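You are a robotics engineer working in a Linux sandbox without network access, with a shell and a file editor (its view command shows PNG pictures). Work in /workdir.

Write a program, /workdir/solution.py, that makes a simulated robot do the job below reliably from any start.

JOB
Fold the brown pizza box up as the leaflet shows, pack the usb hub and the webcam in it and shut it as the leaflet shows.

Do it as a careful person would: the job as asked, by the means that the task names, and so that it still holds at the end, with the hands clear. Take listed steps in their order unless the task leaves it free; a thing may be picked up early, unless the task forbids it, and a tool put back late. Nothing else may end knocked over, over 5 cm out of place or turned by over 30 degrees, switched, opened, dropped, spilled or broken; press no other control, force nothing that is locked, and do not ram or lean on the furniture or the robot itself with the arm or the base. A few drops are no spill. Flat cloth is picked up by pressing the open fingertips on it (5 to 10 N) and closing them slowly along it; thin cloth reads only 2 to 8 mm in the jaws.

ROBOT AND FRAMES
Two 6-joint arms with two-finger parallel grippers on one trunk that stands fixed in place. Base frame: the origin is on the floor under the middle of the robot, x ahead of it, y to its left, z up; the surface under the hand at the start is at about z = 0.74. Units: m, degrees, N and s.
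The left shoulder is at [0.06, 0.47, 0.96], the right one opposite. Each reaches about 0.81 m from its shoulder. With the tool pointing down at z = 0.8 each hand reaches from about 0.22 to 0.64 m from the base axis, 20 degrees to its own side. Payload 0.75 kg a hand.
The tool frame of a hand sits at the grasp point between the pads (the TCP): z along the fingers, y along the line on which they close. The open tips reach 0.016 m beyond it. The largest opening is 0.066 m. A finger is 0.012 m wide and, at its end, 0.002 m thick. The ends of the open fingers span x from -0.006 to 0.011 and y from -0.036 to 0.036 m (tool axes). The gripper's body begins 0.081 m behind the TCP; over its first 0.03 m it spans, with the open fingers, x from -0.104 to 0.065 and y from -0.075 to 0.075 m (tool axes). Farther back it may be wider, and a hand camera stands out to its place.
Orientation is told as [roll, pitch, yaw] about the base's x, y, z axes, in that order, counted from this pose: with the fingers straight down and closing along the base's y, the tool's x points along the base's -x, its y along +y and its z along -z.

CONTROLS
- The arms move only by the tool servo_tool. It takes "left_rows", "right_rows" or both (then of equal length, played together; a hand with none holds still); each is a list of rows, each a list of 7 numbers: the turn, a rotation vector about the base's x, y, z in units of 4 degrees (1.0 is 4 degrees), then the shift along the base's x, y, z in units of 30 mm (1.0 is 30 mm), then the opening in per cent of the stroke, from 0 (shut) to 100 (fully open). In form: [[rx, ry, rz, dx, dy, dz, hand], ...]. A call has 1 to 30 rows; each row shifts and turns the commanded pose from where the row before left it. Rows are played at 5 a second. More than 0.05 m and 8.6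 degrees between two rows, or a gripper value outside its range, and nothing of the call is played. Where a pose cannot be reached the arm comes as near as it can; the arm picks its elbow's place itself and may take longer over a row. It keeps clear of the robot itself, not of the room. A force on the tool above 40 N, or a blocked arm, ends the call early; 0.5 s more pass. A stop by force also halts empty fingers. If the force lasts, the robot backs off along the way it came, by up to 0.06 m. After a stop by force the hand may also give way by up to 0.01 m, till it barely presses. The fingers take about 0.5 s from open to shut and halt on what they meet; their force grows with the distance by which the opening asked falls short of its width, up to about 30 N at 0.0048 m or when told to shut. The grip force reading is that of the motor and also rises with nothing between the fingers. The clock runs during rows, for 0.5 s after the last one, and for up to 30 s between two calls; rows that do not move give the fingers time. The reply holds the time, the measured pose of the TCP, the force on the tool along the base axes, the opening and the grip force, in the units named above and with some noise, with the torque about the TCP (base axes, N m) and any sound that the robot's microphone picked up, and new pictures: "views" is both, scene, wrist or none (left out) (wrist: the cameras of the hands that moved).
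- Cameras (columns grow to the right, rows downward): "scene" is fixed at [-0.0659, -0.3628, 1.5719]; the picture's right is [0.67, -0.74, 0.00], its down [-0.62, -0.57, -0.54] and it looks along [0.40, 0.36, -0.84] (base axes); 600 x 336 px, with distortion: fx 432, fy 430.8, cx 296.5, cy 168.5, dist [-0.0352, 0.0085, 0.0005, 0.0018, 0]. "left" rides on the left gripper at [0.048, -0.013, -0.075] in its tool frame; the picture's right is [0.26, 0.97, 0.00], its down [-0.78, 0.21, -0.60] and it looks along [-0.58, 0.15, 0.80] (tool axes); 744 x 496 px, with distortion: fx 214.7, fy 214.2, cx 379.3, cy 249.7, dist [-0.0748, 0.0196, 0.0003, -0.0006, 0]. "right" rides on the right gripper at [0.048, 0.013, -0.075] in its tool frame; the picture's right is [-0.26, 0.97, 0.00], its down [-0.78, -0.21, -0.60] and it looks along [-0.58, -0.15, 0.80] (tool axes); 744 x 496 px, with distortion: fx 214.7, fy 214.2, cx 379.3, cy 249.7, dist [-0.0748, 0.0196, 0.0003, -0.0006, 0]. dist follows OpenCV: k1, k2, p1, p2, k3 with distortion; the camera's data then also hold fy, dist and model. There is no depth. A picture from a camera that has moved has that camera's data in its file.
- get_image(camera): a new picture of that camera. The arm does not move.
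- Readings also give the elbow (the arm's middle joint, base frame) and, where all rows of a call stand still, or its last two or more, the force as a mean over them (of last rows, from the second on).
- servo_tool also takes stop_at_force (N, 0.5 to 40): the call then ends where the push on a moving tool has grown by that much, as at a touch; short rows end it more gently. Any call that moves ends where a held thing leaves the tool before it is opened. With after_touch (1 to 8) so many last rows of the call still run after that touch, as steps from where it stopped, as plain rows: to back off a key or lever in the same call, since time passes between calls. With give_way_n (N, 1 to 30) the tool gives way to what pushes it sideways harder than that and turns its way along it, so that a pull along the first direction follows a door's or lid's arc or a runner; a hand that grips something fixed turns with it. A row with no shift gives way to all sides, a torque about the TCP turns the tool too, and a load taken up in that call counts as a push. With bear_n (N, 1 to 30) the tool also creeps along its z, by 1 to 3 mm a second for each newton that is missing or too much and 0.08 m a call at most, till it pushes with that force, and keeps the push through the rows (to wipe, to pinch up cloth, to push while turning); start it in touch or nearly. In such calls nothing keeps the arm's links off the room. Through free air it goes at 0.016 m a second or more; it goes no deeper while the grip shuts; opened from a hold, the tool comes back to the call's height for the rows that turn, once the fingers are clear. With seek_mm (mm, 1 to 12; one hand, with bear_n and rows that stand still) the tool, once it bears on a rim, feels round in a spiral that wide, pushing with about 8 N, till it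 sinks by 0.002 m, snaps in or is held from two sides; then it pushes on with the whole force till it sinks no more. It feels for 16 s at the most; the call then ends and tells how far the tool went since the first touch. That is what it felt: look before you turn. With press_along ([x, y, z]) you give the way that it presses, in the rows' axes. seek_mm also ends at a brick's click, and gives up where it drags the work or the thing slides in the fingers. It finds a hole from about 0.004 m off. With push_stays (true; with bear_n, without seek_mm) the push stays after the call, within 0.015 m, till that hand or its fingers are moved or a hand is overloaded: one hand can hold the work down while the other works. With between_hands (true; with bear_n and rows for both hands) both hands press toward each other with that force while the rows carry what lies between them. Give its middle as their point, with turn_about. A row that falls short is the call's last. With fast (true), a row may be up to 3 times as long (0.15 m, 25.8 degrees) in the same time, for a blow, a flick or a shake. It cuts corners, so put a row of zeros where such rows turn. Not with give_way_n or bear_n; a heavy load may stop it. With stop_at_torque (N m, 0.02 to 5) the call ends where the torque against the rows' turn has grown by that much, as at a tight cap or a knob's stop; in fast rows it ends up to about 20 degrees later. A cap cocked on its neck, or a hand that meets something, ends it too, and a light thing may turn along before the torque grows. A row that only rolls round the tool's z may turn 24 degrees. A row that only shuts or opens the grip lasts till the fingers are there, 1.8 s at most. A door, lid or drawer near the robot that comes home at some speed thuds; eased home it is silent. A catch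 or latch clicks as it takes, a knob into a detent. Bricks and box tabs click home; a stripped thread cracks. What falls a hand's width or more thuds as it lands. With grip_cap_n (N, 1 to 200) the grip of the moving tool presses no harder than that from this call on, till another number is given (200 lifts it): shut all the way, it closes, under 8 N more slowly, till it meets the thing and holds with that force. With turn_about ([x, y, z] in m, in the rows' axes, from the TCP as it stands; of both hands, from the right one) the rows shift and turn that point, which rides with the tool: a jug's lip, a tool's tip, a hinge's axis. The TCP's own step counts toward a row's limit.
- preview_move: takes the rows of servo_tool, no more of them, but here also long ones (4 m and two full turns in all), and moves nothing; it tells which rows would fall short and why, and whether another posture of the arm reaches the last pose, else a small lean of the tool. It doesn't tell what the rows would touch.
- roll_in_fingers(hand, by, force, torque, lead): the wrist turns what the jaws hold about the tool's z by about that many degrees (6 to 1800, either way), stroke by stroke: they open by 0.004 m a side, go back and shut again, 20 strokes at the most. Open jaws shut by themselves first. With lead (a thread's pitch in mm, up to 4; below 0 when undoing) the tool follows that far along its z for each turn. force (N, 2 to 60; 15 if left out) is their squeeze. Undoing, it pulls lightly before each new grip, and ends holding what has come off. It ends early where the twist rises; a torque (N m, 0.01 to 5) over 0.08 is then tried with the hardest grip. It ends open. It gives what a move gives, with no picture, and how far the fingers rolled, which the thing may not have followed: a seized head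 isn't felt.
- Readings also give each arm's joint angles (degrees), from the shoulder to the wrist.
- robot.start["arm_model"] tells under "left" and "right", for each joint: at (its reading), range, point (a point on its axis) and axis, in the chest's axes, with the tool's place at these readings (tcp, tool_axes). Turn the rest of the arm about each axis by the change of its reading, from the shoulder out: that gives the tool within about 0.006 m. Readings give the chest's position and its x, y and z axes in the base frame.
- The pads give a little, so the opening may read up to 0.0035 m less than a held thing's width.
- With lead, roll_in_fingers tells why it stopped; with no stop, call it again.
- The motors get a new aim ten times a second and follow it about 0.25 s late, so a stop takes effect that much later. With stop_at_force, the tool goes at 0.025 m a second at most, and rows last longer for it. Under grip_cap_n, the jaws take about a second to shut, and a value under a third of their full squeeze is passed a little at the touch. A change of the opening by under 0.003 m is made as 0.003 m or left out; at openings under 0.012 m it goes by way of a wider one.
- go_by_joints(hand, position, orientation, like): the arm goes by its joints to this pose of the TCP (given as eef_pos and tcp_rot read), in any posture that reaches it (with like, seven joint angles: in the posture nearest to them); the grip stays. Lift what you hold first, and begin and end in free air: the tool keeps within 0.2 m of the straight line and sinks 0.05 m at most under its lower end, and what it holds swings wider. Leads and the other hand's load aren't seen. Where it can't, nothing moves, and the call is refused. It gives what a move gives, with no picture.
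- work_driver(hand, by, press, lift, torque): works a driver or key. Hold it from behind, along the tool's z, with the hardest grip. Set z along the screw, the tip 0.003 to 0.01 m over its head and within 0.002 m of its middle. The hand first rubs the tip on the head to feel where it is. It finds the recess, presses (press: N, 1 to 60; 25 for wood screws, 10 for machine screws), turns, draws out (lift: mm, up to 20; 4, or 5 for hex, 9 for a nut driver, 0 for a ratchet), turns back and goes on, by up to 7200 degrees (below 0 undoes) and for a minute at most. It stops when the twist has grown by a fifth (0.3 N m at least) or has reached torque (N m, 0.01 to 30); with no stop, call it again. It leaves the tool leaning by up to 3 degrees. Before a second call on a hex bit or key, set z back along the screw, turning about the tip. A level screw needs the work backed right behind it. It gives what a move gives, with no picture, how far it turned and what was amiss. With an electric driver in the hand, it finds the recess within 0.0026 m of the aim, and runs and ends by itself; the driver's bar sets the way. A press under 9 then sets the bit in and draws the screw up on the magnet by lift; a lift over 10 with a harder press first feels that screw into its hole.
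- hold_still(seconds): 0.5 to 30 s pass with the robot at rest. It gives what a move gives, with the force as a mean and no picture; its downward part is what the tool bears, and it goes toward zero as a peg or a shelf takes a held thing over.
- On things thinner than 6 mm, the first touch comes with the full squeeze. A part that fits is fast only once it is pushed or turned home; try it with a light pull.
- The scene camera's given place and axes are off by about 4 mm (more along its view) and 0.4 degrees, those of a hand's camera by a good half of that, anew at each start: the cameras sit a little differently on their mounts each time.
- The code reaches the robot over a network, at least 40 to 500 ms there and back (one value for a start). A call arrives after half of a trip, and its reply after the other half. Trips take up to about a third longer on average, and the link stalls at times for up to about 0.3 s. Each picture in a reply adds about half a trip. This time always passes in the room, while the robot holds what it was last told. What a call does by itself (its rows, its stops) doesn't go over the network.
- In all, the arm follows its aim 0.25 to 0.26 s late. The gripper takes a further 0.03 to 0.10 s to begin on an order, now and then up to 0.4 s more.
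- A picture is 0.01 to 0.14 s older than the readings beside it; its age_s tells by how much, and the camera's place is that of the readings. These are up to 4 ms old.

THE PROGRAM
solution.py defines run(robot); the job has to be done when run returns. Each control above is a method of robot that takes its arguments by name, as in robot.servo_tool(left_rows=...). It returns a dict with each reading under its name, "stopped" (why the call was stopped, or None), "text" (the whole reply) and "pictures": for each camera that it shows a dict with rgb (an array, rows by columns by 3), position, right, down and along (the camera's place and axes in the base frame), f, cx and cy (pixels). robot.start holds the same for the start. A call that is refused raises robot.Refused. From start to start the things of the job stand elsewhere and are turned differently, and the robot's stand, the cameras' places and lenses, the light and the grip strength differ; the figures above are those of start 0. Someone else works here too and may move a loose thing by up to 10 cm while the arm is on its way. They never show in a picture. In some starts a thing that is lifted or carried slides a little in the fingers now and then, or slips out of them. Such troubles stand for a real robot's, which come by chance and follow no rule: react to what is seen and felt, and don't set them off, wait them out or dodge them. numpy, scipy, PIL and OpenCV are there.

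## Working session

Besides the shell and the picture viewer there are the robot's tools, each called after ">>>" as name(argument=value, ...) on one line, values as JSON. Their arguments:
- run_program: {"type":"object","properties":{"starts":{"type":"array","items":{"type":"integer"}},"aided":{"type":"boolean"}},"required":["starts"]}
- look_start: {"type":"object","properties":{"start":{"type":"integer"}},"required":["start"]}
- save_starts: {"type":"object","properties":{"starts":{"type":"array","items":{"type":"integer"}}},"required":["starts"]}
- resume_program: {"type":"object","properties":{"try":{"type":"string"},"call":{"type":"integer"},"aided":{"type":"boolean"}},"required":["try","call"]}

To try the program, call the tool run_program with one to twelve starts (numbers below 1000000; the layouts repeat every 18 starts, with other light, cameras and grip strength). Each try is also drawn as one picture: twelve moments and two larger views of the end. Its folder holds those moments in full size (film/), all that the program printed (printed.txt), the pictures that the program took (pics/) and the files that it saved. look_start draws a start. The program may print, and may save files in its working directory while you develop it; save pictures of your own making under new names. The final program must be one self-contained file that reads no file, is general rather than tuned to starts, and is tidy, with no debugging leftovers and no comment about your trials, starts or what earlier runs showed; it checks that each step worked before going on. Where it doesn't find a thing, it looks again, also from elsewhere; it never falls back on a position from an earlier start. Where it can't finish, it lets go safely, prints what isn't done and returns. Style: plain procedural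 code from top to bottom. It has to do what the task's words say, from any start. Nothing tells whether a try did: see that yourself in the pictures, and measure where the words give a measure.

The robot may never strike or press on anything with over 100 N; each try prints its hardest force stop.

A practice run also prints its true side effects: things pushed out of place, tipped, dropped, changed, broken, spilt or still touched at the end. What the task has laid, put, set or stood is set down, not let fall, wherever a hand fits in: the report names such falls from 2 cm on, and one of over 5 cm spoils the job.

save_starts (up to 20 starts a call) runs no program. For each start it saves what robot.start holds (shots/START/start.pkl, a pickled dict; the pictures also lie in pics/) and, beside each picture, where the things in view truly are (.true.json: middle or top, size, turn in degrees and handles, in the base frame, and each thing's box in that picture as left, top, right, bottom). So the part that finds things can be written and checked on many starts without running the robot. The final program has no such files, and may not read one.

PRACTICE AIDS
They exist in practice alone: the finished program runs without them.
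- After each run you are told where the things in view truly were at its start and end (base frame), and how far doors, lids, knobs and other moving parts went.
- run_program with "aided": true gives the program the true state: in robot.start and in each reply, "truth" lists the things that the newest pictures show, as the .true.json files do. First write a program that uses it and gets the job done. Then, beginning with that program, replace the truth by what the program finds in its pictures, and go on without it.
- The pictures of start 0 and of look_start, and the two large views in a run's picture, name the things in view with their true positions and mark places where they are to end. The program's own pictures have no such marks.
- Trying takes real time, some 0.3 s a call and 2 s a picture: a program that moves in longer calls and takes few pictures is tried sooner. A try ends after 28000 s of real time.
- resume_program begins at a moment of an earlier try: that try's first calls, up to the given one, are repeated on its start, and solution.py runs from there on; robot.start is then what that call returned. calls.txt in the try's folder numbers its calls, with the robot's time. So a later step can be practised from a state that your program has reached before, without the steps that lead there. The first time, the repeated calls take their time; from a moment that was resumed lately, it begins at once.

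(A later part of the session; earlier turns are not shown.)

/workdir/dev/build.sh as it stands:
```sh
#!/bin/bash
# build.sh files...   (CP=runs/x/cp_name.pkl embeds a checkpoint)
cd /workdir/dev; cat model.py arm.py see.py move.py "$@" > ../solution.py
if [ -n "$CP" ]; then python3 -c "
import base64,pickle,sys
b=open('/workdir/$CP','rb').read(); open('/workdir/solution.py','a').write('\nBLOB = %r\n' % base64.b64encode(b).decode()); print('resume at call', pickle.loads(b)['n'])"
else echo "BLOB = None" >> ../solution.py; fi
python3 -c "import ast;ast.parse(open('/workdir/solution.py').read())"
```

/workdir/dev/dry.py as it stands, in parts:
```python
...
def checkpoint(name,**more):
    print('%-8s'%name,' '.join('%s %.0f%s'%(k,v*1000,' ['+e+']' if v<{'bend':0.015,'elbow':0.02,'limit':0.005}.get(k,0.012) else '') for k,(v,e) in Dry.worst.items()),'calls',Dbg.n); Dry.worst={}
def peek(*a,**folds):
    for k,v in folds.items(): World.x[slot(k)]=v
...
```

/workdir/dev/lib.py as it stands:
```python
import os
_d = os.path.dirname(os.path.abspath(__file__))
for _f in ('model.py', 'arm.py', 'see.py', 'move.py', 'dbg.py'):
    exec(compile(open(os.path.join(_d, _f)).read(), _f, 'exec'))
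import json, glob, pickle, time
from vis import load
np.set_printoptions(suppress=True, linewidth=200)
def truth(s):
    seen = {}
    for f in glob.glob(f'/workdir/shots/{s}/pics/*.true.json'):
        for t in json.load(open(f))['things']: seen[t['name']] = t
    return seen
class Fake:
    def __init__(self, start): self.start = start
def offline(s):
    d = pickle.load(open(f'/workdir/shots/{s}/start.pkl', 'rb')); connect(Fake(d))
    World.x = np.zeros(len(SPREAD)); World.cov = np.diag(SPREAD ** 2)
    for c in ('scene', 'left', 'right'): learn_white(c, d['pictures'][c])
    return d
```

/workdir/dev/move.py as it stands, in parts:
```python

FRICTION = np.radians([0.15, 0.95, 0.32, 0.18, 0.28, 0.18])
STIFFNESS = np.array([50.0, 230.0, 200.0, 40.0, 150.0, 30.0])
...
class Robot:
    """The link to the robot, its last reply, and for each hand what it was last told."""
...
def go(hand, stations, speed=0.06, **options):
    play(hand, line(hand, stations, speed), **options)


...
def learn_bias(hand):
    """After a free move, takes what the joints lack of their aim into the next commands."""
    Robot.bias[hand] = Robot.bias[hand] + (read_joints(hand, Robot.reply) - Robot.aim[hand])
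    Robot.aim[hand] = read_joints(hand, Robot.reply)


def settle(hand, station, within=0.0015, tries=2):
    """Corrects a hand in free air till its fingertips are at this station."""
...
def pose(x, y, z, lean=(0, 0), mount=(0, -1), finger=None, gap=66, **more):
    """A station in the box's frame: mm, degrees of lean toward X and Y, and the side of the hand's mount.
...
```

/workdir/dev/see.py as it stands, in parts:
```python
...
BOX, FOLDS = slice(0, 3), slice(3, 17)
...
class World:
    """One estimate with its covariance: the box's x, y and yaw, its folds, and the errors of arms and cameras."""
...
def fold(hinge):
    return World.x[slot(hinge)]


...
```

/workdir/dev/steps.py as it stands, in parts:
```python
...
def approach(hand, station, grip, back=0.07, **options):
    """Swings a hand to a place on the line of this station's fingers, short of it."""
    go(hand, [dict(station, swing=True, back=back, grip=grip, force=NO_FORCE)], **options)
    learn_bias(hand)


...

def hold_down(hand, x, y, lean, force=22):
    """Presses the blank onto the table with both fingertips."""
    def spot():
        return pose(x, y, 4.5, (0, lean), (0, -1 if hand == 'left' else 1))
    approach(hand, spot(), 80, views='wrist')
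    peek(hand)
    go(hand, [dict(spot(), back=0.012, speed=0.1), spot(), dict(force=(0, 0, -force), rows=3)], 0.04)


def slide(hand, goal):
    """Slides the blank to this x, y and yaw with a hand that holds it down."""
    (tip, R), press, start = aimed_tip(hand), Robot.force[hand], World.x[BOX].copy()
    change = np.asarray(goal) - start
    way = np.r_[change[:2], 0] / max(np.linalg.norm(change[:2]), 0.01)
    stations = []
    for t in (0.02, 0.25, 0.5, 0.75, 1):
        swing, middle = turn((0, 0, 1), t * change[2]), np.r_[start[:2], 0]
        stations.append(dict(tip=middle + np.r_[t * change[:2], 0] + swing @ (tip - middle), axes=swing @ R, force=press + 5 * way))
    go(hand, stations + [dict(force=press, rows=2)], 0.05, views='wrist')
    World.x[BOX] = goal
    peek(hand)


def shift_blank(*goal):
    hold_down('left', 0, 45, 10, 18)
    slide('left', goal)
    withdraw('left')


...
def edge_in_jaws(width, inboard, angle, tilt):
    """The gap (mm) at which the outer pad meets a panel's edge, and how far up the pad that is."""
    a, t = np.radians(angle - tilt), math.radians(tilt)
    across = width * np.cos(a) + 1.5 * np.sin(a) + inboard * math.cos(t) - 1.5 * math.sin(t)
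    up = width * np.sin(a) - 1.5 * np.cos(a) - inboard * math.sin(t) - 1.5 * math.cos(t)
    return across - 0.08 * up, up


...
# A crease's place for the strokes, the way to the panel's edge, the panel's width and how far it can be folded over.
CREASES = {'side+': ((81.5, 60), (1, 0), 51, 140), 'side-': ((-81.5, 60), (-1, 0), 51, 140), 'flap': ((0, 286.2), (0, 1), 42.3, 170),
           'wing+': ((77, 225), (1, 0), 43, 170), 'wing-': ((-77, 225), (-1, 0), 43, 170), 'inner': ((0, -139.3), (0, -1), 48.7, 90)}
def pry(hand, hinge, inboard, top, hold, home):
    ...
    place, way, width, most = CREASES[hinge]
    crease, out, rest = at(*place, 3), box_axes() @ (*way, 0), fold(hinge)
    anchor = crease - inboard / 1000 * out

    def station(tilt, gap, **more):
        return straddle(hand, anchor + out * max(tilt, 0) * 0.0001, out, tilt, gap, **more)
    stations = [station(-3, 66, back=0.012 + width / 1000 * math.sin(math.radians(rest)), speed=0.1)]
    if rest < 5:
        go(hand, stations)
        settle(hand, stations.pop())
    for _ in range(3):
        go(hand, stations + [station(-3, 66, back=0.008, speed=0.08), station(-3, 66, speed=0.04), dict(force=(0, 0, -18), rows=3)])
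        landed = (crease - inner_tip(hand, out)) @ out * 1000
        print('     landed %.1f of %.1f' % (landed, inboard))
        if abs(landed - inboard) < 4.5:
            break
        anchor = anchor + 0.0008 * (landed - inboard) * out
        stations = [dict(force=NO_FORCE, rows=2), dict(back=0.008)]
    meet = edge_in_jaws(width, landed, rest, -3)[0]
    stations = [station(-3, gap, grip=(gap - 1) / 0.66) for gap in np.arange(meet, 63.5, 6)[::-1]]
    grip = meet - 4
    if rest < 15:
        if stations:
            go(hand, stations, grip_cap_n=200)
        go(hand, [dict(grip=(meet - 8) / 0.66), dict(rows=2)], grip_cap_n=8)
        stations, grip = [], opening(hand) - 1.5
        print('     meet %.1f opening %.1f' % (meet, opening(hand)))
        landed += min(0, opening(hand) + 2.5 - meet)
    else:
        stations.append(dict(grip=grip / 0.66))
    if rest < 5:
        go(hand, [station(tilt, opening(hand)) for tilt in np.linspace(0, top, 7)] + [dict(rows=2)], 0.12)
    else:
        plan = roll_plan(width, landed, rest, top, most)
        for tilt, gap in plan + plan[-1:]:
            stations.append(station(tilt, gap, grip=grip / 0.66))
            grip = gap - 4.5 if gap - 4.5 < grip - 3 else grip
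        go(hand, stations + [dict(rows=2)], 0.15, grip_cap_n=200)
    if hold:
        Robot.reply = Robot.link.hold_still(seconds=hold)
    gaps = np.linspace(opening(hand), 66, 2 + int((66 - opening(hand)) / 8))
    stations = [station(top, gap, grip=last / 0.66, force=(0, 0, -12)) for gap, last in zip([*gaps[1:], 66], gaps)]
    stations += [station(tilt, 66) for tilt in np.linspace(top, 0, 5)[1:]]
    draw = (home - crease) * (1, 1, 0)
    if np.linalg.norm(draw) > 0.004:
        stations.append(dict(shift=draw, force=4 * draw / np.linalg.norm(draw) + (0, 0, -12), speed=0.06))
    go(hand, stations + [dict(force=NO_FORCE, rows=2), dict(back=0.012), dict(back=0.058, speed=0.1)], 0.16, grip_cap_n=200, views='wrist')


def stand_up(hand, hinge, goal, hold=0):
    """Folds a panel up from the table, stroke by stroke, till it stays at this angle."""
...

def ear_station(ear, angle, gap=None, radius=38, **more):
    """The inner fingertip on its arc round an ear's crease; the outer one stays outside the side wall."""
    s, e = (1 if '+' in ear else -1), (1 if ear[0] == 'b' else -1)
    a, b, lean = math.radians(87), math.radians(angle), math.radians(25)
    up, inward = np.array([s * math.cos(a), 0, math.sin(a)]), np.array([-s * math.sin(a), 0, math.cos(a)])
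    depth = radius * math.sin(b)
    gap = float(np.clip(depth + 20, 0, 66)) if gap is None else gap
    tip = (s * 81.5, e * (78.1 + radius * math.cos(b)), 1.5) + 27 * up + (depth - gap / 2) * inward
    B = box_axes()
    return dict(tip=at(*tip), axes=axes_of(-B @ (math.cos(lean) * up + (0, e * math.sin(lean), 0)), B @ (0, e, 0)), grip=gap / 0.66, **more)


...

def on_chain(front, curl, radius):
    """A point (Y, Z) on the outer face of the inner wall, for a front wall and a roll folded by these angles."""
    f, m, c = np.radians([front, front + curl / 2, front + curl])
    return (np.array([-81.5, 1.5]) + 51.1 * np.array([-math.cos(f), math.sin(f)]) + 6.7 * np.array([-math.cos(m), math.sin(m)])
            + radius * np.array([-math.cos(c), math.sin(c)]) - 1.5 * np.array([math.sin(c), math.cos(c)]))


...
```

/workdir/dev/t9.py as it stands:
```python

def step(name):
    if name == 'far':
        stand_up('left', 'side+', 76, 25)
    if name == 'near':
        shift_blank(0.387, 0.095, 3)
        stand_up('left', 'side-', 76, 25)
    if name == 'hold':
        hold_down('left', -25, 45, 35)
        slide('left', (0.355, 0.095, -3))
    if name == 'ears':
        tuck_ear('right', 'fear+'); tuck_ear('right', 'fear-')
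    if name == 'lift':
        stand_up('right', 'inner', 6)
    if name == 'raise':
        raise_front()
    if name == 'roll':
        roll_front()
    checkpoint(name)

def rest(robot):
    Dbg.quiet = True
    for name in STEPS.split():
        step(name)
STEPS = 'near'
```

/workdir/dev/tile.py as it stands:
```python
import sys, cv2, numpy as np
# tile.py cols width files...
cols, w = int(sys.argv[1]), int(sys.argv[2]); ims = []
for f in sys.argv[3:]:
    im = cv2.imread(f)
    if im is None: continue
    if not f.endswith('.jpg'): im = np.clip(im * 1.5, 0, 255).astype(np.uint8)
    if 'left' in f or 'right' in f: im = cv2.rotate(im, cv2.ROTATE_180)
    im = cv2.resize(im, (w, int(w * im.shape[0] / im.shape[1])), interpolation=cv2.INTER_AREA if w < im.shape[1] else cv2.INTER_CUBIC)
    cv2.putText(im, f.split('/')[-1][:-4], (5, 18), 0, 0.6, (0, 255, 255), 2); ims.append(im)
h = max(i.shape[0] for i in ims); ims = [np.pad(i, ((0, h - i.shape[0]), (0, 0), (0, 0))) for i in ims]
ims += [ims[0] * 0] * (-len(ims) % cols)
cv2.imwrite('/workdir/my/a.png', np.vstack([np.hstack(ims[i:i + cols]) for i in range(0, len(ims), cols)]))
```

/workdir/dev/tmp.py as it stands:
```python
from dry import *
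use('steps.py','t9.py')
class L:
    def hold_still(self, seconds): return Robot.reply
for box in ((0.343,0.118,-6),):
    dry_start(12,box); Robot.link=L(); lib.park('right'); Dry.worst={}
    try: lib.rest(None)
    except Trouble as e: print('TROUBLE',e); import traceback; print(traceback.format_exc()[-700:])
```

```bash
cd /workdir/dev; python3 rd.py 025 8 30 | cut -c1-110; python3 rd.py 027 | tail -14 | cut -c1-110
```

```text
8 21s l (110 33 69) miss (2 -2 -3) lean (3 -0) w 66 gf 0 F (-9 8 0) cmd (0 0 0) 
   look 7 (344 118 -6) {}
9 23s l (109 35 17) miss (1 -0 3) lean (3 0) w 66 gf 0 F (2 -2 3) cmd (0 0 0) 
10 24s l (107 35 11) miss (-1 0 -3) lean (3 0) w 66 gf 0 F (-5 4 2) cmd (0 0 0) 
11 25s l (107 37 11) miss (-2 2 -2) lean (4 -0) w 66 gf 0 F (-3 2 -4) cmd (0 0 0) 
12 28s l (102 36 1) miss (-2 1 -0) lean (3 0) w 54 gf 9 F (1 -1 13) cmd (0 0 -18) 
13 30s l (97 36 14) miss (-4 1 -0) lean (-23 2) w 52 gf 6 F (9 -7 11) cmd (0 0 -18) 
14 34s l (108 32 73) miss (1 -3 -0) lean (-0 0) w 66 gf 0 F (-0 -1 -5) cmd (0 0 0) 
   look 8 (335 103 -6) {'side+': 8}
15 40s l (87 35 21) miss (-8 0 -1) lean (-43 3) w 50 gf 0 F (7 -5 19) cmd (0 0 -18) 
16 44s l (106 33 72) miss (2 -2 -1) lean (-0 0) w 66 gf 0 F (-1 0 -6) cmd (0 0 0) 
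   look 9 (331 104 -5) {'side+': 8}
17 50s l (86 35 22) miss (-8 -0 -0) lean (-43 3) w 51 gf 0 F (7 -5 20) cmd (0 0 -18) 
18 54s l (105 34 73) miss (1 -1 -0) lean (-0 0) w 66 gf 0 F (-0 -0 -5) cmd (0 0 0) 
   look 10 (334 101 -3) {'side+': 9}
19 60s l (87 37 22) miss (-7 2 -1) lean (-43 3) w 50 gf 3 F (6 -3 22) cmd (0 0 -18) 
20 64s l (105 33 73) miss (1 -2 0) lean (-0 0) w 66 gf 0 F (0 0 -6) cmd (0 0 0) 
   look 11 (325 103 -3) {'side+': 22}
21 70s l (83 37 20) miss (-6 2 0) lean (-43 3) w 45 gf 3 F (5 -2 22) cmd (0 0 -18) 
22 74s l (104 34 72) miss (4 -1 -1) lean (-0 0) w 66 gf 0 F (0 -0 -5) cmd (0 0 0) 
   look 12 (331 101 -1) {'side+': 35}
23 82s l (66 37 8) miss (-5 2 0) lean (-43 2) w 8 gf 3 F (8 -5 18) cmd (0 0 -18) 
24 87s l (96 34 72) miss (1 -1 -1) lean (-0 1) w 66 gf 0 F (-1 0 -6) cmd (0 0 0) 
   look 13 (334 99 0) {'side+': 70}
25 94s l (61 36 10) miss (-5 1 0) lean (-43 3) w 12 gf 9 F (7 -4 23) cmd (0 0 -18) 
27 125s l (89 33 71) miss (0 -2 -2) lean (-0 0) w 66 gf 0 F (-0 0 -5) cmd (0 0 0) 
   look 14 (361 97 3) {'side+': 83}
28 128s l (-107 31 76) miss (1 -4 5) lean (-3 2) w 66 gf 0 F (5 -8 -2) cmd (0 0 0) 
   look 15 (361 96 3) {'side+': 83}
29 130s l (-109 36 15) miss (-1 1 1) lean (-3 1) w 66 gf 0 F (2 -1 3) cmd (0 0 0) 
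30 130s l (-109 39 12) miss (-1 4 -2) lean (-3 -1) w 66 gf 0 F (-3 6 2) cmd (0 0 0) 
   look 16 (375 94 2) {'side+': 83}
31 134s l (1 63 81) miss (-3 3 -2) lean (1 9) w 53 gf 0 F (0 -1 -5) cmd (0 0 0) 
32 136s l (-106 55 75) miss (2 -5 4) lean (-4 2) w 66 gf 0 F (4 -8 -3) cmd (0 0 0) 
   look 17 (375 93 2) {'side+': 83}
33 137s l (-109 62 13) miss (-1 2 -0) lean (-3 -0) w 66 gf 0 F (0 -1 2) cmd (0 0 0) 
34 138s l (-109 62 12) miss (-1 2 -2) lean (-3 -0) w 66 gf 0 F (-3 6 2) cmd (0 0 0) 
35 139s l (-109 60 13) miss (-1 0 -1) lean (-3 -0) w 66 gf 0 F (-2 4 -2) cmd (0 0 0) 
36 146s l (-110 57 1) miss (-6 -3 -0) lean (-3 0) w 60 gf 6 F (-5 2 25) cmd (0 0 -18) 
37 149s l (-103 59 13) miss (2 -1 -3) lean (23 -1) w 48 gf 0 F (-2 -1 20) cmd (0 0 -18) 
38 152s l (-110 58 76) miss (2 -2 3) lean (-0 0) w 66 gf 0 F (-0 1 -5) cmd (0 0 0) 
   look 18 (371 94 2) {'side+': 83}
39 154s l (-108 57 19) miss (0 -3 5) lean (-3 1) w 66 gf 0 F (1 -2 3) cmd (0 0 0) 
40 154s l (-108 60 13) miss (0 0 -1) lean (-3 -0) w 66 gf 0 F (2 -2 2) cmd (0 0 0) 
41 156s l (-108 60 2) miss (-5 -0 0) lean (-3 0) w 66 gf 0 F (1 -1 27) cmd (0 0 -18) 
```

```bash
cd /workdir/dev; python3 - <<'E'
s=open('move.py').read().replace('[0.15, 0.95, 0.32, 0.18, 0.28, 0.18]','[0.15, 0.72, 0.32, 0.18, 0.25, 0.18]'); open('move.py','w').write(s)
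s=open('steps.py').read()
s=s.replace('''def hold_down(hand, x, y, lean, force=22):''','''def press_felt(hand):
    return Robot.reply[hand + '_contact_force'][2]


def hold_down(hand, x, y, lean, force=20):''')
s=s.replace('''station(-3, 66, speed=0.04), dict(force=(0, 0, -18), rows=3)])''','''station(-3, 66, speed=0.04), dict(force=(0, 0, -16), rows=3)])''')
s=s.replace('''    meet = edge_in_jaws(width, landed, rest, -3)[0]
    stations = [station(-3, gap, grip=(gap - 1) / 0.66) for gap in np.arange(meet, 63.5, 6)[::-1]]
    grip = meet - 4
    if rest < 15:
        if stations:
            go(hand, stations, grip_cap_n=200)
''','''    meet, press = edge_in_jaws(width, landed, rest, -3)[0], 16 + float(np.clip(0.7 * (22 - press_felt(hand)), -6, 3))
    print('     felt %.0f press %.0f' % (press_felt(hand), press))
    stations = [dict(force=(0, 0, -press))] + [station(-3, gap, grip=(gap - 1) / 0.66) for gap in np.arange(meet, 63.5, 6)[::-1]]
    grip = meet - 4
    if rest < 15:
        go(hand, stations, grip_cap_n=200)
''')
s=s.replace("force=(0, 0, -12)) for gap","force=(0, 0, 6 - press)) for gap").replace("+ (0, 0, -12), speed=0.06)","+ (0, 0, 6 - press), speed=0.06)")
s=s.replace('''        go(hand, stations)
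        settle(hand, stations.pop())
''','''        go(hand, stations)
        stations = []
        learn_bias(hand)
''')
open('steps.py','w').write(s)
E
CP=runs/029_start12/cp_32.pkl ./build.sh dbg.py tb.py steps.py t9.py; sed -i "s/^STEPS = .*/STEPS = 'near2'/" t9.py; python3 - <<'E'
s=open('/workdir/dev/t9.py').read()
s=s.replace("    if name == 'hold':","    if name == 'near2':\n        stand_up('left', 'side-', 76, 25)\n    if name == 'hold':")
open('/workdir/dev/t9.py','w').write(s)
E
CP=runs/029_start12/cp_32.pkl ./build.sh dbg.py tb.py steps.py t9.py
```

```text
resume at call 32
resume at call 32
```

>>> resume_program(try="029_start12", call=32, aided=true)

```text
start 12: the program ran to its end; ended at 184 s after 17 calls; force stops 1, the hardest at 40 N; side effects: none; picture: runs/030_start12/film.png
truly, at the start (base frame, m): brown pizza box middle [0.358, 0.087, 0.741], turned -5.0 degrees; usb hub middle [0.35, -0.286, 0.748], turned -26.0 degrees; brown pizza box inside top [0.358, 0.088, 0.743], turned -5.0 degrees; webcam middle [0.286, -0.18, 0.749], turned -42.0 degrees; brown pizza box front wall middle [0.349, -0.02, 0.741], turned to -0.0 degrees (shut 90.0, open 0.0); brown pizza box left side middle [0.251, 0.096, 0.741], turned to -0.0 degrees (shut 90.0, open 0.0); brown pizza box wall top middle [0.346, -0.049, 0.741], turned to -0.0 degrees (shut 90.0, open 0.0); brown pizza box right side middle [0.465, 0.077, 0.741], turned to -0.0 degrees (shut 90.0, open 0.0); brown pizza box left front ear middle [0.242, -0.011, 0.741], turned to -0.0 degrees (shut 90.0, open 0.0); brown pizza box inner wall middle [0.344, -0.077, 0.741], turned to -0.0 degrees (shut 90.0, open 0.0); brown pizza box back wall middle [0.368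, 0.194, 0.741], turned to -0.0 degrees (shut 90.0, open 0.0); brown pizza box right front ear middle [0.455, -0.03, 0.741], turned to -0.0 degrees (shut 90.0, open 0.0); brown pizza box left back ear middle [0.261, 0.202, 0.741], turned to 0.0 degrees (shut 90.0, open 0.0); brown pizza box right back ear middle [0.474, 0.184, 0.741], turned to 0.0 degrees (shut 90.0, open 0.0); hard disk middle [0.405, -0.398, 0.789], turned -90.0 degrees; leaflet middle [0.625, 0.015, 0.873], turned -89.0 degrees
truly, at the end (base frame, m): brown pizza box middle [0.384, 0.087, 0.741], turned 1.0 degrees; usb hub middle [0.35, -0.286, 0.748], turned -26.0 degrees; brown pizza box inside top [0.384, 0.088, 0.743], turned 1.0 degrees; webcam middle [0.286, -0.18, 0.749], turned -42.0 degrees; brown pizza box left back ear middle [0.283, 0.191, 0.76], turned to 0.3 degrees (shut 90.0, open 0.0); brown pizza box left side middle [0.285, 0.084, 0.76], turned to 47.5 degrees (shut 90.0, open 0.0); brown pizza box back wall middle [0.382, 0.194, 0.742], turned to 0.1 degrees (shut 90.0, open 0.0); brown pizza box left lid wing middle [0.283, 0.297, 0.742], turned to 0.2 degrees (shut 90.0, open 0.0); brown pizza box left front ear middle [0.288, -0.023, 0.76], turned to 0.3 degrees (shut 90.0, open 0.0); brown pizza box lid middle [0.379, 0.296, 0.742], turned to -0.1 degrees (shut 90.0, open 0.0); brown pizza box right back ear middle [0.466, 0.195, 0.767], turned to 0.7 degrees (shut 90.0, open 0.0); brown pizza box right side middle [0.469, 0.089, 0.767], turned to 82.9 degrees (shut 90.0, open 0.0); brown pizza box front wall middle [0.387, -0.021, 0.742], turned to 0.2 degrees (shut 90.0, open 0.0); brown pizza box wall top middle [0.387, -0.049, 0.742], turned to -0.1 degrees (shut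 90.0, open 0.0); brown pizza box right front ear middle [0.471, -0.019, 0.767], turned to 0.5 degrees (shut 90.0, open 0.0); brown pizza box inner wall middle [0.388, -0.078, 0.742], turned to -0.1 degrees (shut 90.0, open 0.0)
truly, parts that move: brown pizza box front wall turns from 90 (shut) to 0 (open) degrees: -0 at the start, -0 to 0.9 on the way, 0.2 at the end; brown pizza box left side turns from 90 (shut) to 0 (open) degrees: -0 at the start, -0 to 90.9 on the way, 47.5 at the end; brown pizza box wall top turns from 90 (shut) to 0 (open) degrees: -0 at the start, -0.3 to -0 on the way, -0.1 at the end; brown pizza box right side turns from 90 (shut) to 0 (open) degrees: -0 at the start, -0 to 83.3 on the way, 82.9 at the end; brown pizza box left front ear turns from 90 (shut) to 0 (open) degrees: -0 at the start, -0 to 0.3 on the way, 0.3 at the end; brown pizza box inner wall turns from 90 (shut) to 0 (open) degrees: -0 at the start, -0.2 to -0 on the way, -0.1 at the end; brown pizza box back wall turns from 90 (shut) to 0 (open) degrees: -0 at the start, -0 to 0.3 on the way, 0.1 at the end; brown pizza box right front ear turns from 90 (shut) to 0 (open) degrees: -0 at the start, -0 to 0.5 on the way, 0.5 at the end
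  #33 look 18 l 201/569 box (383 91 3) T  side+ 83
     landed 8.4 of 8.5
     felt 30 press 11
     meet 59.4 opening 54.8
  #39 look 19 l 192/555 box (382 90 3) T  side+ 83 side- 9
     landed 9.4 of 9.6
     felt 28 press 12
     meet 59.1 opening 55.4
  #44 look 20 l 189/558 box (386 89 2) T  side+ 83 side- 27
     landed 15.4 of 14.8
     felt 30 press 10
  #47 look 21 l 181/561 box (387 87 1) T  side+ 83 side- 48
     landed 26.5 of 26.0
     felt 30 press 10
TROUBLE a move was cut short: stopped in row 4 (left hand): the force on the tool passed its limit at 40 N (the readings are from after the stop); the commanded pose is now the measured one
```

```bash
cd /workdir/dev; python3 rd.py 030 33 60 | cut -c1-110
```

```text
33 136s l (-108 65 68) miss (-0 5 -3) lean (-3 -1) w 66 gf 0 F (-3 7 0) cmd (0 0 0) 
   look 18 (383 91 3) {'side+': 83}
34 139s l (-109 59 16) miss (-2 -1 2) lean (-3 0) w 66 gf 0 F (1 -2 3) cmd (0 0 0) 
35 141s l (-106 60 2) miss (-0 0 1) lean (-3 0) w 66 gf 0 F (-2 1 30) cmd (0 0 -16) 
36 142s l (-109 60 1) miss (-7 0 -0) lean (-3 -0) w 59 gf 3 F (-10 10 24) cmd (0 0 -11) 
37 145s l (-108 60 2) miss (-5 -0 0) lean (-3 -0) w 55 gf 9 F (-8 9 23) cmd (0 0 -11) 
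38 147s l (-105 60 14) miss (-4 0 -0) lean (24 -2) w 53 gf 7 F (-8 6 25) cmd (0 0 -11) 
39 151s l (-112 59 71) miss (0 -1 -2) lean (-0 -0) w 66 gf 0 F (-0 0 -5) cmd (0 0 0) 
   look 19 (382 90 3) {'side-': 9, 'side+': 83}
40 154s l (-105 59 2) miss (-0 -1 0) lean (-3 0) w 66 gf 0 F (3 -4 28) cmd (0 0 -16) 
41 154s l (-108 58 1) miss (-7 -2 -0) lean (-3 -0) w 58 gf 2 F (-9 6 22) cmd (0 0 -12) 
42 160s l (-107 58 1) miss (-6 -2 -0) lean (-3 -0) w 55 gf 6 F (-6 3 22) cmd (0 0 -12) 
43 164s l (-100 59 21) miss (-5 -1 -1) lean (46 -3) w 49 gf 6 F (-5 2 25) cmd (0 0 -12) 
44 168s l (-108 61 71) miss (2 -1 -2) lean (-0 -0) w 66 gf 0 F (-1 1 -5) cmd (0 0 0) 
   look 20 (386 89 2) {'side-': 27, 'side+': 83}
45 171s l (-99 58 2) miss (1 -2 0) lean (-3 0) w 66 gf 0 F (1 -2 30) cmd (0 0 -16) 
46 175s l (-93 60 17) miss (-6 0 -1) lean (47 -3) w 39 gf 0 F (-8 5 25) cmd (0 0 -10) 
47 180s l (-107 61 71) miss (2 -1 -2) lean (-0 -0) w 66 gf 0 F (-1 0 -5) cmd (0 0 0) 
   look 21 (387 87 1) {'side-': 48, 'side+': 83}
48 183s l (-88 59 1) miss (0 -1 0) lean (-3 -0) w 66 gf 0 F (-0 1 30) cmd (0 0 -16) 
49 184s l (-89 59 2) miss (-23 -1 -8) lean (-3 -0) w 56 gf 0 F (-1 2 2) cmd (0 0 -10) STOP
```

```bash
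cd /workdir/dev; python3 - <<'E'
s=open('steps.py').read()
s=s.replace('''def press_felt(hand):
    return Robot.reply[hand + '_contact_force'][2]
''','''def press_for(hand, force):
    """The downward push to command so that a hand which bears on something feels this force."""
    return float(np.clip(0.75 * (force - Robot.reply[hand + '_contact_force'][2]), -10, 8) - Robot.force[hand][2])
''')
s=s.replace("dict(force=(0, 0, -16), rows=3)])","dict(force=(0, 0, -12), rows=3)])")
s=s.replace("16 + float(np.clip(0.7 * (22 - press_felt(hand)), -6, 3))","press_for(hand, 19 if rest < 15 else 17)")
s=s.replace("(press_felt(hand), press)","(Robot.reply[hand + '_contact_force'][2], press)")
s=s.replace("6 - press","4 - press")
s=s.replace("go(hand, stations + [dict(rows=2)], 0.15, grip_cap_n=200)","go(hand, stations + [dict(rows=2)], 0.12, grip_cap_n=200)")
s=s.replace('''def hold_down(hand, x, y, lean, force=20):''','''def hold_down(hand, x, y, lean, force=20):''')
s=s.replace('''spot(), dict(force=(0, 0, -force), rows=3)], 0.04)
''','''spot(), dict(force=(0, 0, -12), rows=3)], 0.04)
    go(hand, [dict(force=(0, 0, -press_for(hand, force)), rows=2)])
''')
s=s.replace("hold_down('left', 0, 45, 10, 18)","hold_down('left', 0, 45, 10, 20)")
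open('steps.py','w').write(s)
E
sed -i "s/^STEPS = .*/STEPS = 'near2 hold ears'/" t9.py; CP=runs/030_start12/cp_47.pkl ./build.sh dbg.py tb.py steps.py t9.py
```

```text
resume at call 47
```

>>> resume_program(try="030_start12", call=47, aided=true)

```text
start 12: the program ran to its end; ended at 273 s after 22 calls; force stops 0; side effects: kit is still touched; picture: runs/031_start12/film.png
truly, at the start (base frame, m): brown pizza box middle [0.358, 0.087, 0.741], turned -5.0 degrees; usb hub middle [0.35, -0.286, 0.748], turned -26.0 degrees; brown pizza box inside top [0.358, 0.088, 0.743], turned -5.0 degrees; webcam middle [0.286, -0.18, 0.749], turned -42.0 degrees; brown pizza box front wall middle [0.349, -0.02, 0.741], turned to -0.0 degrees (shut 90.0, open 0.0); brown pizza box left side middle [0.251, 0.096, 0.741], turned to -0.0 degrees (shut 90.0, open 0.0); brown pizza box wall top middle [0.346, -0.049, 0.741], turned to -0.0 degrees (shut 90.0, open 0.0); brown pizza box right side middle [0.465, 0.077, 0.741], turned to -0.0 degrees (shut 90.0, open 0.0); brown pizza box left front ear middle [0.242, -0.011, 0.741], turned to -0.0 degrees (shut 90.0, open 0.0); brown pizza box inner wall middle [0.344, -0.077, 0.741], turned to -0.0 degrees (shut 90.0, open 0.0); brown pizza box back wall middle [0.368, 0.194, 0.741], turned to -0.0 degrees (shut 90.0, open 0.0); brown pizza box right front ear middle [0.455, -0.03, 0.741], turned to -0.0 degrees (shut 90.0, open 0.0); brown pizza box left back ear middle [0.261, 0.202, 0.741], turned to 0.0 degrees (shut 90.0, open 0.0); brown pizza box right back ear middle [0.474, 0.184, 0.741], turned to 0.0 degrees (shut 90.0, open 0.0); hard disk middle [0.405, -0.398, 0.789], turned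 -90.0 degrees; leaflet middle [0.625, 0.015, 0.873], turned -89.0 degrees
truly, at the end (base frame, m): brown pizza box middle [0.381, 0.138, 0.741], turned 20.0 degrees; usb hub middle [0.35, -0.286, 0.748], turned -26.0 degrees; brown pizza box inside top [0.38, 0.14, 0.743], turned 20.0 degrees; webcam middle [0.286, -0.18, 0.749], turned -42.0 degrees; brown pizza box left side middle [0.301, 0.108, 0.767], turned to 81.1 degrees (shut 90.0, open 0.0); brown pizza box left front ear middle [0.345, 0.011, 0.768], turned to 15.0 degrees (shut 90.0, open 0.0); brown pizza box back wall middle [0.343, 0.239, 0.741], turned to 0.0 degrees (shut 90.0, open 0.0); brown pizza box left back ear middle [0.257, 0.205, 0.766], turned to -14.8 degrees (shut 90.0, open 0.0); brown pizza box right side middle [0.46, 0.168, 0.767], turned to 82.9 degrees (shut 90.0, open 0.0); brown pizza box front wall middle [0.418, 0.038, 0.742], turned to 0.0 degrees (shut 90.0, open 0.0); brown pizza box right back ear middle [0.423, 0.268, 0.767], turned to 0.1 degrees (shut 90.0, open 0.0); brown pizza box wall top middle [0.428, 0.011, 0.742], turned to 1.0 degrees (shut 90.0, open 0.0); brown pizza box inner wall middle [0.438, -0.016, 0.743], turned to 1.0 degrees (shut 90.0, open 0.0); brown pizza box right front ear middle [0.497, 0.067, 0.767], turned to 1.1 degrees (shut 90.0, open 0.0); brown pizza box lid middle [0.308, 0.334, 0.742], turned to -0.0 degrees (shut 90.0, open 0.0); brown pizza box left lid wing middle [0.216, 0.304, 0.742], turned to 0.1 degrees (shut 90.0, open 0.0)
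truly, parts that move: brown pizza box front wall turns from 90 (shut) to 0 (open) degrees: -0 at the start, -0 to 0.6 on the way, 0 at the end; brown pizza box left side turns from 90 (shut) to 0 (open) degrees: -0 at the start, -0 to 149.3 on the way, 81.1 at the end; brown pizza box wall top turns from 90 (shut) to 0 (open) degrees: -0 at the start, -0.3 to 1.2 on the way, 1 at the end; brown pizza box right side turns from 90 (shut) to 0 (open) degrees: -0 at the start, -0 to 104.7 on the way, 82.9 at the end; brown pizza box left front ear turns from 90 (shut) to 0 (open) degrees: -0 at the start, -34.6 to 15 on the way, 15 at the end; brown pizza box inner wall turns from 90 (shut) to 0 (open) degrees: -0 at the start, -0.2 to 1.3 on the way, 1 at the end; brown pizza box back wall turns from 90 (shut) to 0 (open) degrees: -0 at the start, -0 to 0.3 on the way, 0 at the end; brown pizza box right front ear turns from 90 (shut) to 0 (open) degrees: -0 at the start, -0 to 1.4 on the way, 1.1 at the end
  #48 look 22 l 188/563 box (387 86 1) T  side+ 83 side- 48
     landed 23.4 of 25.9
     felt 22 press 8
  #51 look 23 l 181/568 box (384 84 1) T  side+ 83 side- 73
     landed 22.7 of 26.0
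     felt 20 press 10
  #56 look 24 l 185/592 box (385 80 -1) T  side+ 83 side- 81 fear- -15 bear- -15
== checkpoint near2 at call 56
  #57 look 25 l 163/528 box (385 79 -1) T  side+ 83 side- 81 fear- -15 bear- -15
  #60 look 26 l 99/471 box (361 87 -3) T  side+ 83 side- 80 fear- -15 bear- -15
== checkpoint hold at call 60
  #61 look 27 r 88/663 box (361 86 -2) T  side+ 83 side- 80 fear- -15? bear- -15
  #64 look 28 r 83/483 box (359 87 -3) T  side+ 105 side- 80 fear- -15? bear- -15
  #65 look 29 r 161/648 box (352 84 -7) T  side+ 84 side- 80 fear- -15 bear- -15
  #66 look 30 r 127/642 box (352 84 -7) T  side+ 84 fear+ 1 side- 80 fear- -15 bear- -15
  #68 look 31 r 50/540 box (372 119 3) T  side+ 83 side- 81 fear- 15 bear- -15
  #69 look 32 r 172/634 box (381 138 20) T  side+ 83 side- 81 fear- 15 bear- -15
== checkpoint ears at call 69
```

```bash
cd /workdir/dev; python3 rd.py 031 57 70 | cut -c1-110; cd ../runs/031_start12; python3 ../../dev/tile.py 3 620 v027_right.jpg v028_right.jpg v029_right.jpg v030_right.jpg v031_right.jpg v026_left.jpg; ls film
```

```text
57 238s l (-30 86 57) miss (-5 1 -5) lean (-0 33) w 53 gf 0 F (6 -3 -4) cmd (0 0 0) 
   look 25 (385 79 -1) {'bear-': -15, 'side-': 81, 'side+': 83, 'fear-': -15}
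58 241s l (-23 48 6) miss (2 3 1) lean (-1 35) w 52 gf 0 F (-3 7 26) cmd (0 0 -12) 
59 242s l (-23 47 6) miss (2 2 1) lean (-1 35) w 52 gf 0 F (-6 8 21) cmd (0 0 -8) 
60 244s l (-53 62 6) miss (0 0 1) lean (1 35) w 52 gf 0 F (5 -4 3) cmd (0 0 -8) 
   look 26 (361 87 -3) {'bear-': -15, 'side-': 80, 'side+': 83, 'fear-': -15}
61 247s r (99 -132 62) miss (-8 -2 -11) lean (5 -24) w 0 gf 25 F (-8 -7 2) cmd (0 0 0) 
   look 27 (361 86 -2) {'bear-': -15, 'side-': 80, 'side+': 83}
62 249s r (107 -124 63) miss (0 2 -0) lean (3 -25) w 0 gf 25 F (-6 -4 2) cmd (0 0 0) 
63 250s r (108 -127 62) miss (2 -1 -1) lean (3 -25) w 0 gf 24 F (6 5 -3) cmd (0 0 0) 
64 256s r (84 -45 33) miss (5 -3 5) lean (3 -25) w 12 gf 0 F (-0 -4 -2) cmd (0 0 0) 
   look 28 (359 87 -3) {'side+': 105, 'bear-': -15, 'side-': 80}
65 259s r (78 -115 75) miss (-0 -0 1) lean (3 -25) w 56 gf 0 F (9 8 -4) cmd (0 0 0) 
   look 29 (352 84 -7) {'bear-': -15, 'side-': 80, 'side+': 84, 'fear-': -15}
66 261s r (-108 -127 78) miss (-1 3 5) lean (-3 -26) w 0 gf 26 F (3 8 -4) cmd (0 0 0) 
   look 30 (352 84 -7) {'fear-': -15, 'bear-': -15, 'side-': 80, 'side+': 84}
67 263s r (-106 -127 63) miss (0 -1 -1) lean (-3 -25) w 0 gf 26 F (-2 -8 1) cmd (0 0 0) 
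68 269s r (-80 -46 26) miss (-1 -4 -2) lean (-3 -24) w 12 gf 0 F (-4 -8 3) cmd (0 0 0) 
   look 31 (372 119 3) {'fear-': 15, 'side-': 81, 'bear-': -15, 'side+': 83}
69 273s r (-77 -116 73) miss (1 -0 -1) lean (-3 -24) w 56 gf 0 F (3 8 -4) cmd (0 0 0) 
   look 32 (381 138 20) {'side-': 81, 'fear-': 15, 'bear-': -15, 'side+': 83}
00_134s.png
01_142s.png
02_151s.png
03_160s.png
04_171s.png
05_181s.png
06_195s.png
07_230s.png
08_244s.png
09_259s.png
10_273s.png
11_273s.png
```

View /workdir/my/a.png

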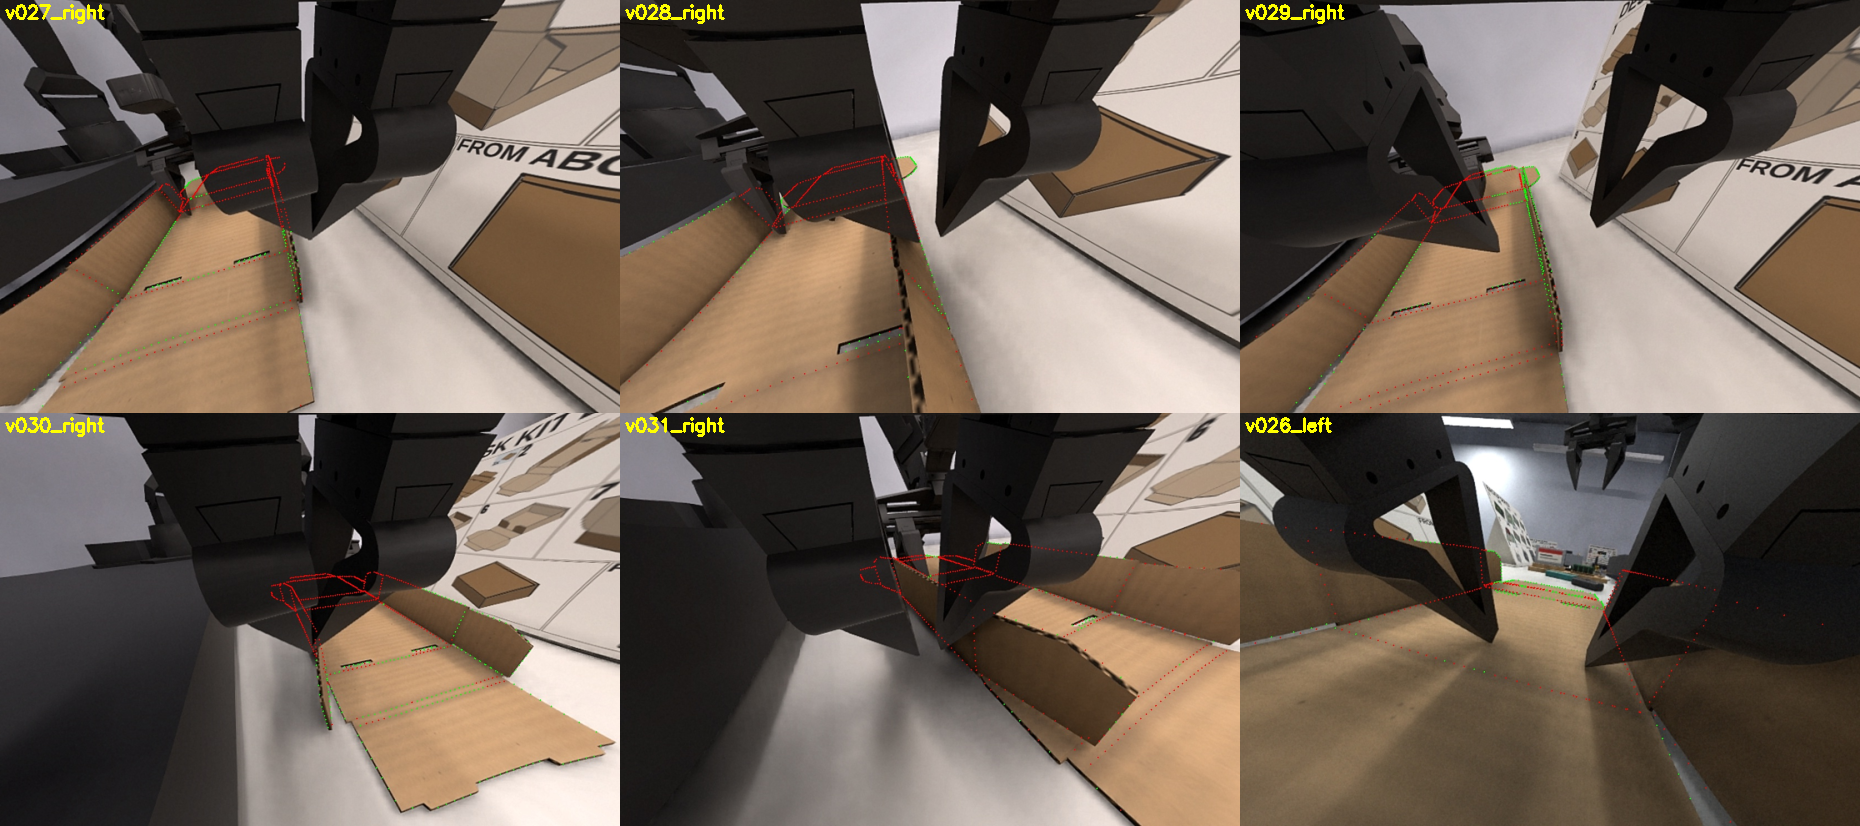

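```bash
cd /workdir/dev; python3 - <<'E'
s=open('steps.py').read()
a=s.index('def ear_station'); b=s.index('def on_chain')
new='''def ear_station(ear, angle, gap=66, radius=44, **more):
    """The outer fingertip low down on its arc round an ear's crease; toward the end the hand leans inward."""
    s, e = (1 if '+' in ear else -1), (1 if ear[0] == 'b' else -1)
    a, b = math.radians(85), math.radians(angle)
    up, inward, onward = np.array([s * math.cos(a), 0, math.sin(a)]), np.array([-s * math.sin(a), 0, math.cos(a)]), np.array([0, e, 0])
    behind = math.sin(b) * onward - math.cos(b) * inward
    tip = (s * 81.5, e * 78.1, 1.5) + 15 * up + radius * (math.cos(b) * onward + math.sin(b) * inward) + (2 + 5 * math.sin(b)) * behind
    lean = float(np.interp(angle, (110, 165), (0, 26)))
    return pose(*tip, (-s * lean, 25 * e), (0, -e), (s, 0), gap, grip=gap / 0.66, **more)


def tuck_ear(hand, ear):
    """Pushes an ear round its crease and on to the side wall, so that it springs back square."""
    start = fold(ear) - 18
    approach(hand, ear_station(ear, start), 100, back=0.06, views='wrist')
    peek(hand)
    go(hand, [ear_station(ear, angle) for angle in np.linspace(start, 30, 6)], 0.06, views='wrist'); peek(hand)
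    go(hand, [ear_station(ear, angle) for angle in np.linspace(40, 100, 7)], 0.06, views='wrist'); peek(hand)
    go(hand, [ear_station(ear, 105, gap) for gap in range(56, -1, -8)] + [ear_station(ear, angle, 0) for angle in range(115, 176, 10)] + [dict(rows=3)], 0.06, views='wrist')
    peek(hand, **{ear: 168})
    go(hand, [ear_station(ear, angle, 0) for angle in range(160, 60, -15)] + [dict(back=0.06)], 0.08, views='wrist')
    learn_bias(hand)
    peek(hand, **{ear: 88})


'''
s=s[:a]+new+s[b:]
s=s.replace("(1, 0), 51, 140)","(1, 0), 51, 134)").replace("(-1, 0), 51, 140)","(-1, 0), 51, 134)")
s=s.replace('''    World.x[BOX] = goal
    peek(hand)
''','''    World.x[BOX] = goal
    peek(hand)
    go(hand, [dict(force=(0, 0, -press_for(hand, 20)), rows=2)])
''')
open('steps.py','w').write(s)
E
sed -i "s/^STEPS = .*/STEPS = 'hold ears'/" t9.py; sed -i "s/for box in .*/for box in ((0.385,0.08,-1),):/; s/Dry.worst={}$/Dry.worst={}; World.x[slot('side+')]=World.x[slot('side-')]=82/" tmp.py;  sed -i "s/^def peek(\*a,\*\*folds):/def peek(*a,**folds):/" dry.py; python3 tmp.py; CP=runs/031_start12/cp_56.pkl ./build.sh dbg.py tb.py steps.py t9.py
```

```text
hold     hands 115 table 39 platform 85 leaflet 96 body-box 17 bend 29 elbow 63 limit 36 calls 6
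ears     hands 1 [at(-3 25 162) r(61 -40 18)] table 55 platform 32 leaflet 55 body-box 10 [r(-68 -36 18)fear+] bend 23 elbow 63 limit 15 calls 16
resume at call 56
```

```bash
cd /workdir/dev; sed -i "s/hold_down('left', -25, 45, 35)/hold_down('left', -15, 55, 42)/" t9.py; sed -i "s/(-s \* lean, 25 \* e)/(-s * lean, 28 * e)/" steps.py; python3 tmp.py; CP=runs/031_start12/cp_56.pkl ./build.sh dbg.py tb.py steps.py t9.py
```

```text
hold     hands 116 table 27 platform 96 leaflet 86 body-box 17 bend 35 elbow 63 limit 34 calls 6
ears     hands 12 [at(-29 28 164) r(-77 -34 17)] table 51 platform 32 leaflet 55 body-box 11 [r(-68 -36 18)fear+] bend 21 elbow 67 limit 16 calls 16
resume at call 56
```

>>> resume_program(try="031_start12", call=56, aided=true)

```text
start 12: the program ran to its end; ended at 281 s after 15 calls; force stops 0; side effects: kit is still touched; picture: runs/032_start12/film.png
truly, at the start (base frame, m): brown pizza box middle [0.358, 0.087, 0.741], turned -5.0 degrees; usb hub middle [0.35, -0.286, 0.748], turned -26.0 degrees; brown pizza box inside top [0.358, 0.088, 0.743], turned -5.0 degrees; webcam middle [0.286, -0.18, 0.749], turned -42.0 degrees; brown pizza box front wall middle [0.349, -0.02, 0.741], turned to -0.0 degrees (shut 90.0, open 0.0); brown pizza box left side middle [0.251, 0.096, 0.741], turned to -0.0 degrees (shut 90.0, open 0.0); brown pizza box wall top middle [0.346, -0.049, 0.741], turned to -0.0 degrees (shut 90.0, open 0.0); brown pizza box right side middle [0.465, 0.077, 0.741], turned to -0.0 degrees (shut 90.0, open 0.0); brown pizza box left front ear middle [0.242, -0.011, 0.741], turned to -0.0 degrees (shut 90.0, open 0.0); brown pizza box inner wall middle [0.344, -0.077, 0.741], turned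 to -0.0 degrees (shut 90.0, open 0.0); brown pizza box back wall middle [0.368, 0.194, 0.741], turned to -0.0 degrees (shut 90.0, open 0.0); brown pizza box right front ear middle [0.455, -0.03, 0.741], turned to -0.0 degrees (shut 90.0, open 0.0); brown pizza box left back ear middle [0.261, 0.202, 0.741], turned to 0.0 degrees (shut 90.0, open 0.0); brown pizza box right back ear middle [0.474, 0.184, 0.741], turned to 0.0 degrees (shut 90.0, open 0.0); hard disk middle [0.405, -0.398, 0.789], turned -90.0 degrees; leaflet middle [0.625, 0.015, 0.873], turned -89.0 degrees
truly, at the end (base frame, m): brown pizza box middle [0.359, 0.089, 0.741], turned -2.0 degrees; usb hub middle [0.35, -0.286, 0.748], turned -26.0 degrees; brown pizza box inside top [0.359, 0.091, 0.743], turned -2.0 degrees; webcam middle [0.286, -0.18, 0.749], turned -42.0 degrees; brown pizza box back wall middle [0.363, 0.196, 0.741], turned to 0.1 degrees (shut 90.0, open 0.0); brown pizza box left front ear middle [0.296, 0.015, 0.773], turned to 92.1 degrees (shut 90.0, open 0.0); brown pizza box left back ear middle [0.269, 0.199, 0.764], turned to -14.8 degrees (shut 90.0, open 0.0); brown pizza box wall top middle [0.353, -0.047, 0.742], turned to -0.1 degrees (shut 90.0, open 0.0); brown pizza box left side middle [0.271, 0.093, 0.766], turned to 76.2 degrees (shut 90.0, open 0.0); brown pizza box front wall middle [0.354, -0.018, 0.742], turned to 0.2 degrees (shut 90.0, open 0.0); brown pizza box inner wall middle [0.352, -0.075, 0.742], turned to -0.1 degrees (shut 90.0, open 0.0); brown pizza box right back ear middle [0.45, 0.192, 0.766], turned to 0.6 degrees (shut 90.0, open 0.0); brown pizza box right front ear middle [0.414, 0.007, 0.773], turned to 87.0 degrees (shut 90.0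, open 0.0); brown pizza box right side middle [0.446, 0.085, 0.767], turned to 77.7 degrees (shut 90.0, open 0.0); brown pizza box lid middle [0.368, 0.298, 0.742], turned to -0.1 degrees (shut 90.0, open 0.0); brown pizza box left lid wing middle [0.271, 0.306, 0.742], turned to 0.1 degrees (shut 90.0, open 0.0)
truly, parts that move: brown pizza box front wall turns from 90 (shut) to 0 (open) degrees: -0 at the start, -0 to 0.2 on the way, 0.2 at the end; brown pizza box left side turns from 90 (shut) to 0 (open) degrees: -0 at the start, -0 to 149.3 on the way, 76.2 at the end; brown pizza box wall top turns from 90 (shut) to 0 (open) degrees: -0 at the start, -0.1 to -0 on the way, -0.1 at the end; brown pizza box right side turns from 90 (shut) to 0 (open) degrees: -0 at the start, -0 to 83.3 on the way, 77.7 at the end; brown pizza box left front ear turns from 90 (shut) to 0 (open) degrees: -0 at the start, -34.6 to 170.7 on the way, 92.1 at the end; brown pizza box inner wall turns from 90 (shut) to 0 (open) degrees: -0 at the start, -0.1 to -0 on the way, -0.1 at the end; brown pizza box back wall turns from 90 (shut) to 0 (open) degrees: -0 at the start, -0 to 0.3 on the way, 0.1 at the end; brown pizza box right front ear turns from 90 (shut) to 0 (open) degrees: -0 at the start, -0 to 163.2 on the way, 87 at the end
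  #57 look 25 l 166/542 box (386 79 -1) T  side+ 83 side- 81 fear- -15 bear- -15
  #60 look 26 l 96/517 box (361 88 -2) T  side+ 83 side- 80 fear- -15 bear- -15
== checkpoint hold at call 61
  #62 look 27 r 205/645 box (360 88 -2) T  side+ 83 side- 80 fear- -15 bear- -15
  #63 look 28 r 146/618 box (360 88 -2) T  side+ 83 fear+ 25 side- 80 fear- -15 bear- -15
  #64 look 29 r 134/610 box (360 88 -2) T  side+ 83 fear+ 97 side- 80 fear- -15 bear- -15
  #65 look 30 r 40/493 box (360 86 -3) T  side+ 78 fear+ 163 side- 80 fear- -15 bear- -15
  #66 look 31 r 155/635 box (360 88 -2) T  side+ 78 fear+ 87 side- 80 fear- -15 bear- -15
  #67 look 32 r 234/654 box (359 88 -3) T  side+ 78 fear+ 87 side- 80 fear- -15 bear- -15
  #68 look 33 r 187/594 box (359 88 -2) T  side+ 78 fear+ 87 side- 82 fear- 22 bear- -15
  #69 look 34 r 139/576 box (359 88 -3) T  side+ 78 fear+ 93 side- 81 fear- 95 bear- -15
  #70 look 35 r 20/476 box (359 89 -2) T  side+ 78 fear+ 87 side- 76 fear- 171 bear- -15
  #71 look 36 r 124/635 box (358 88 -2) T  side+ 78 fear+ 87 side- 76 fear- 92 bear- -15
== checkpoint ears at call 71
```

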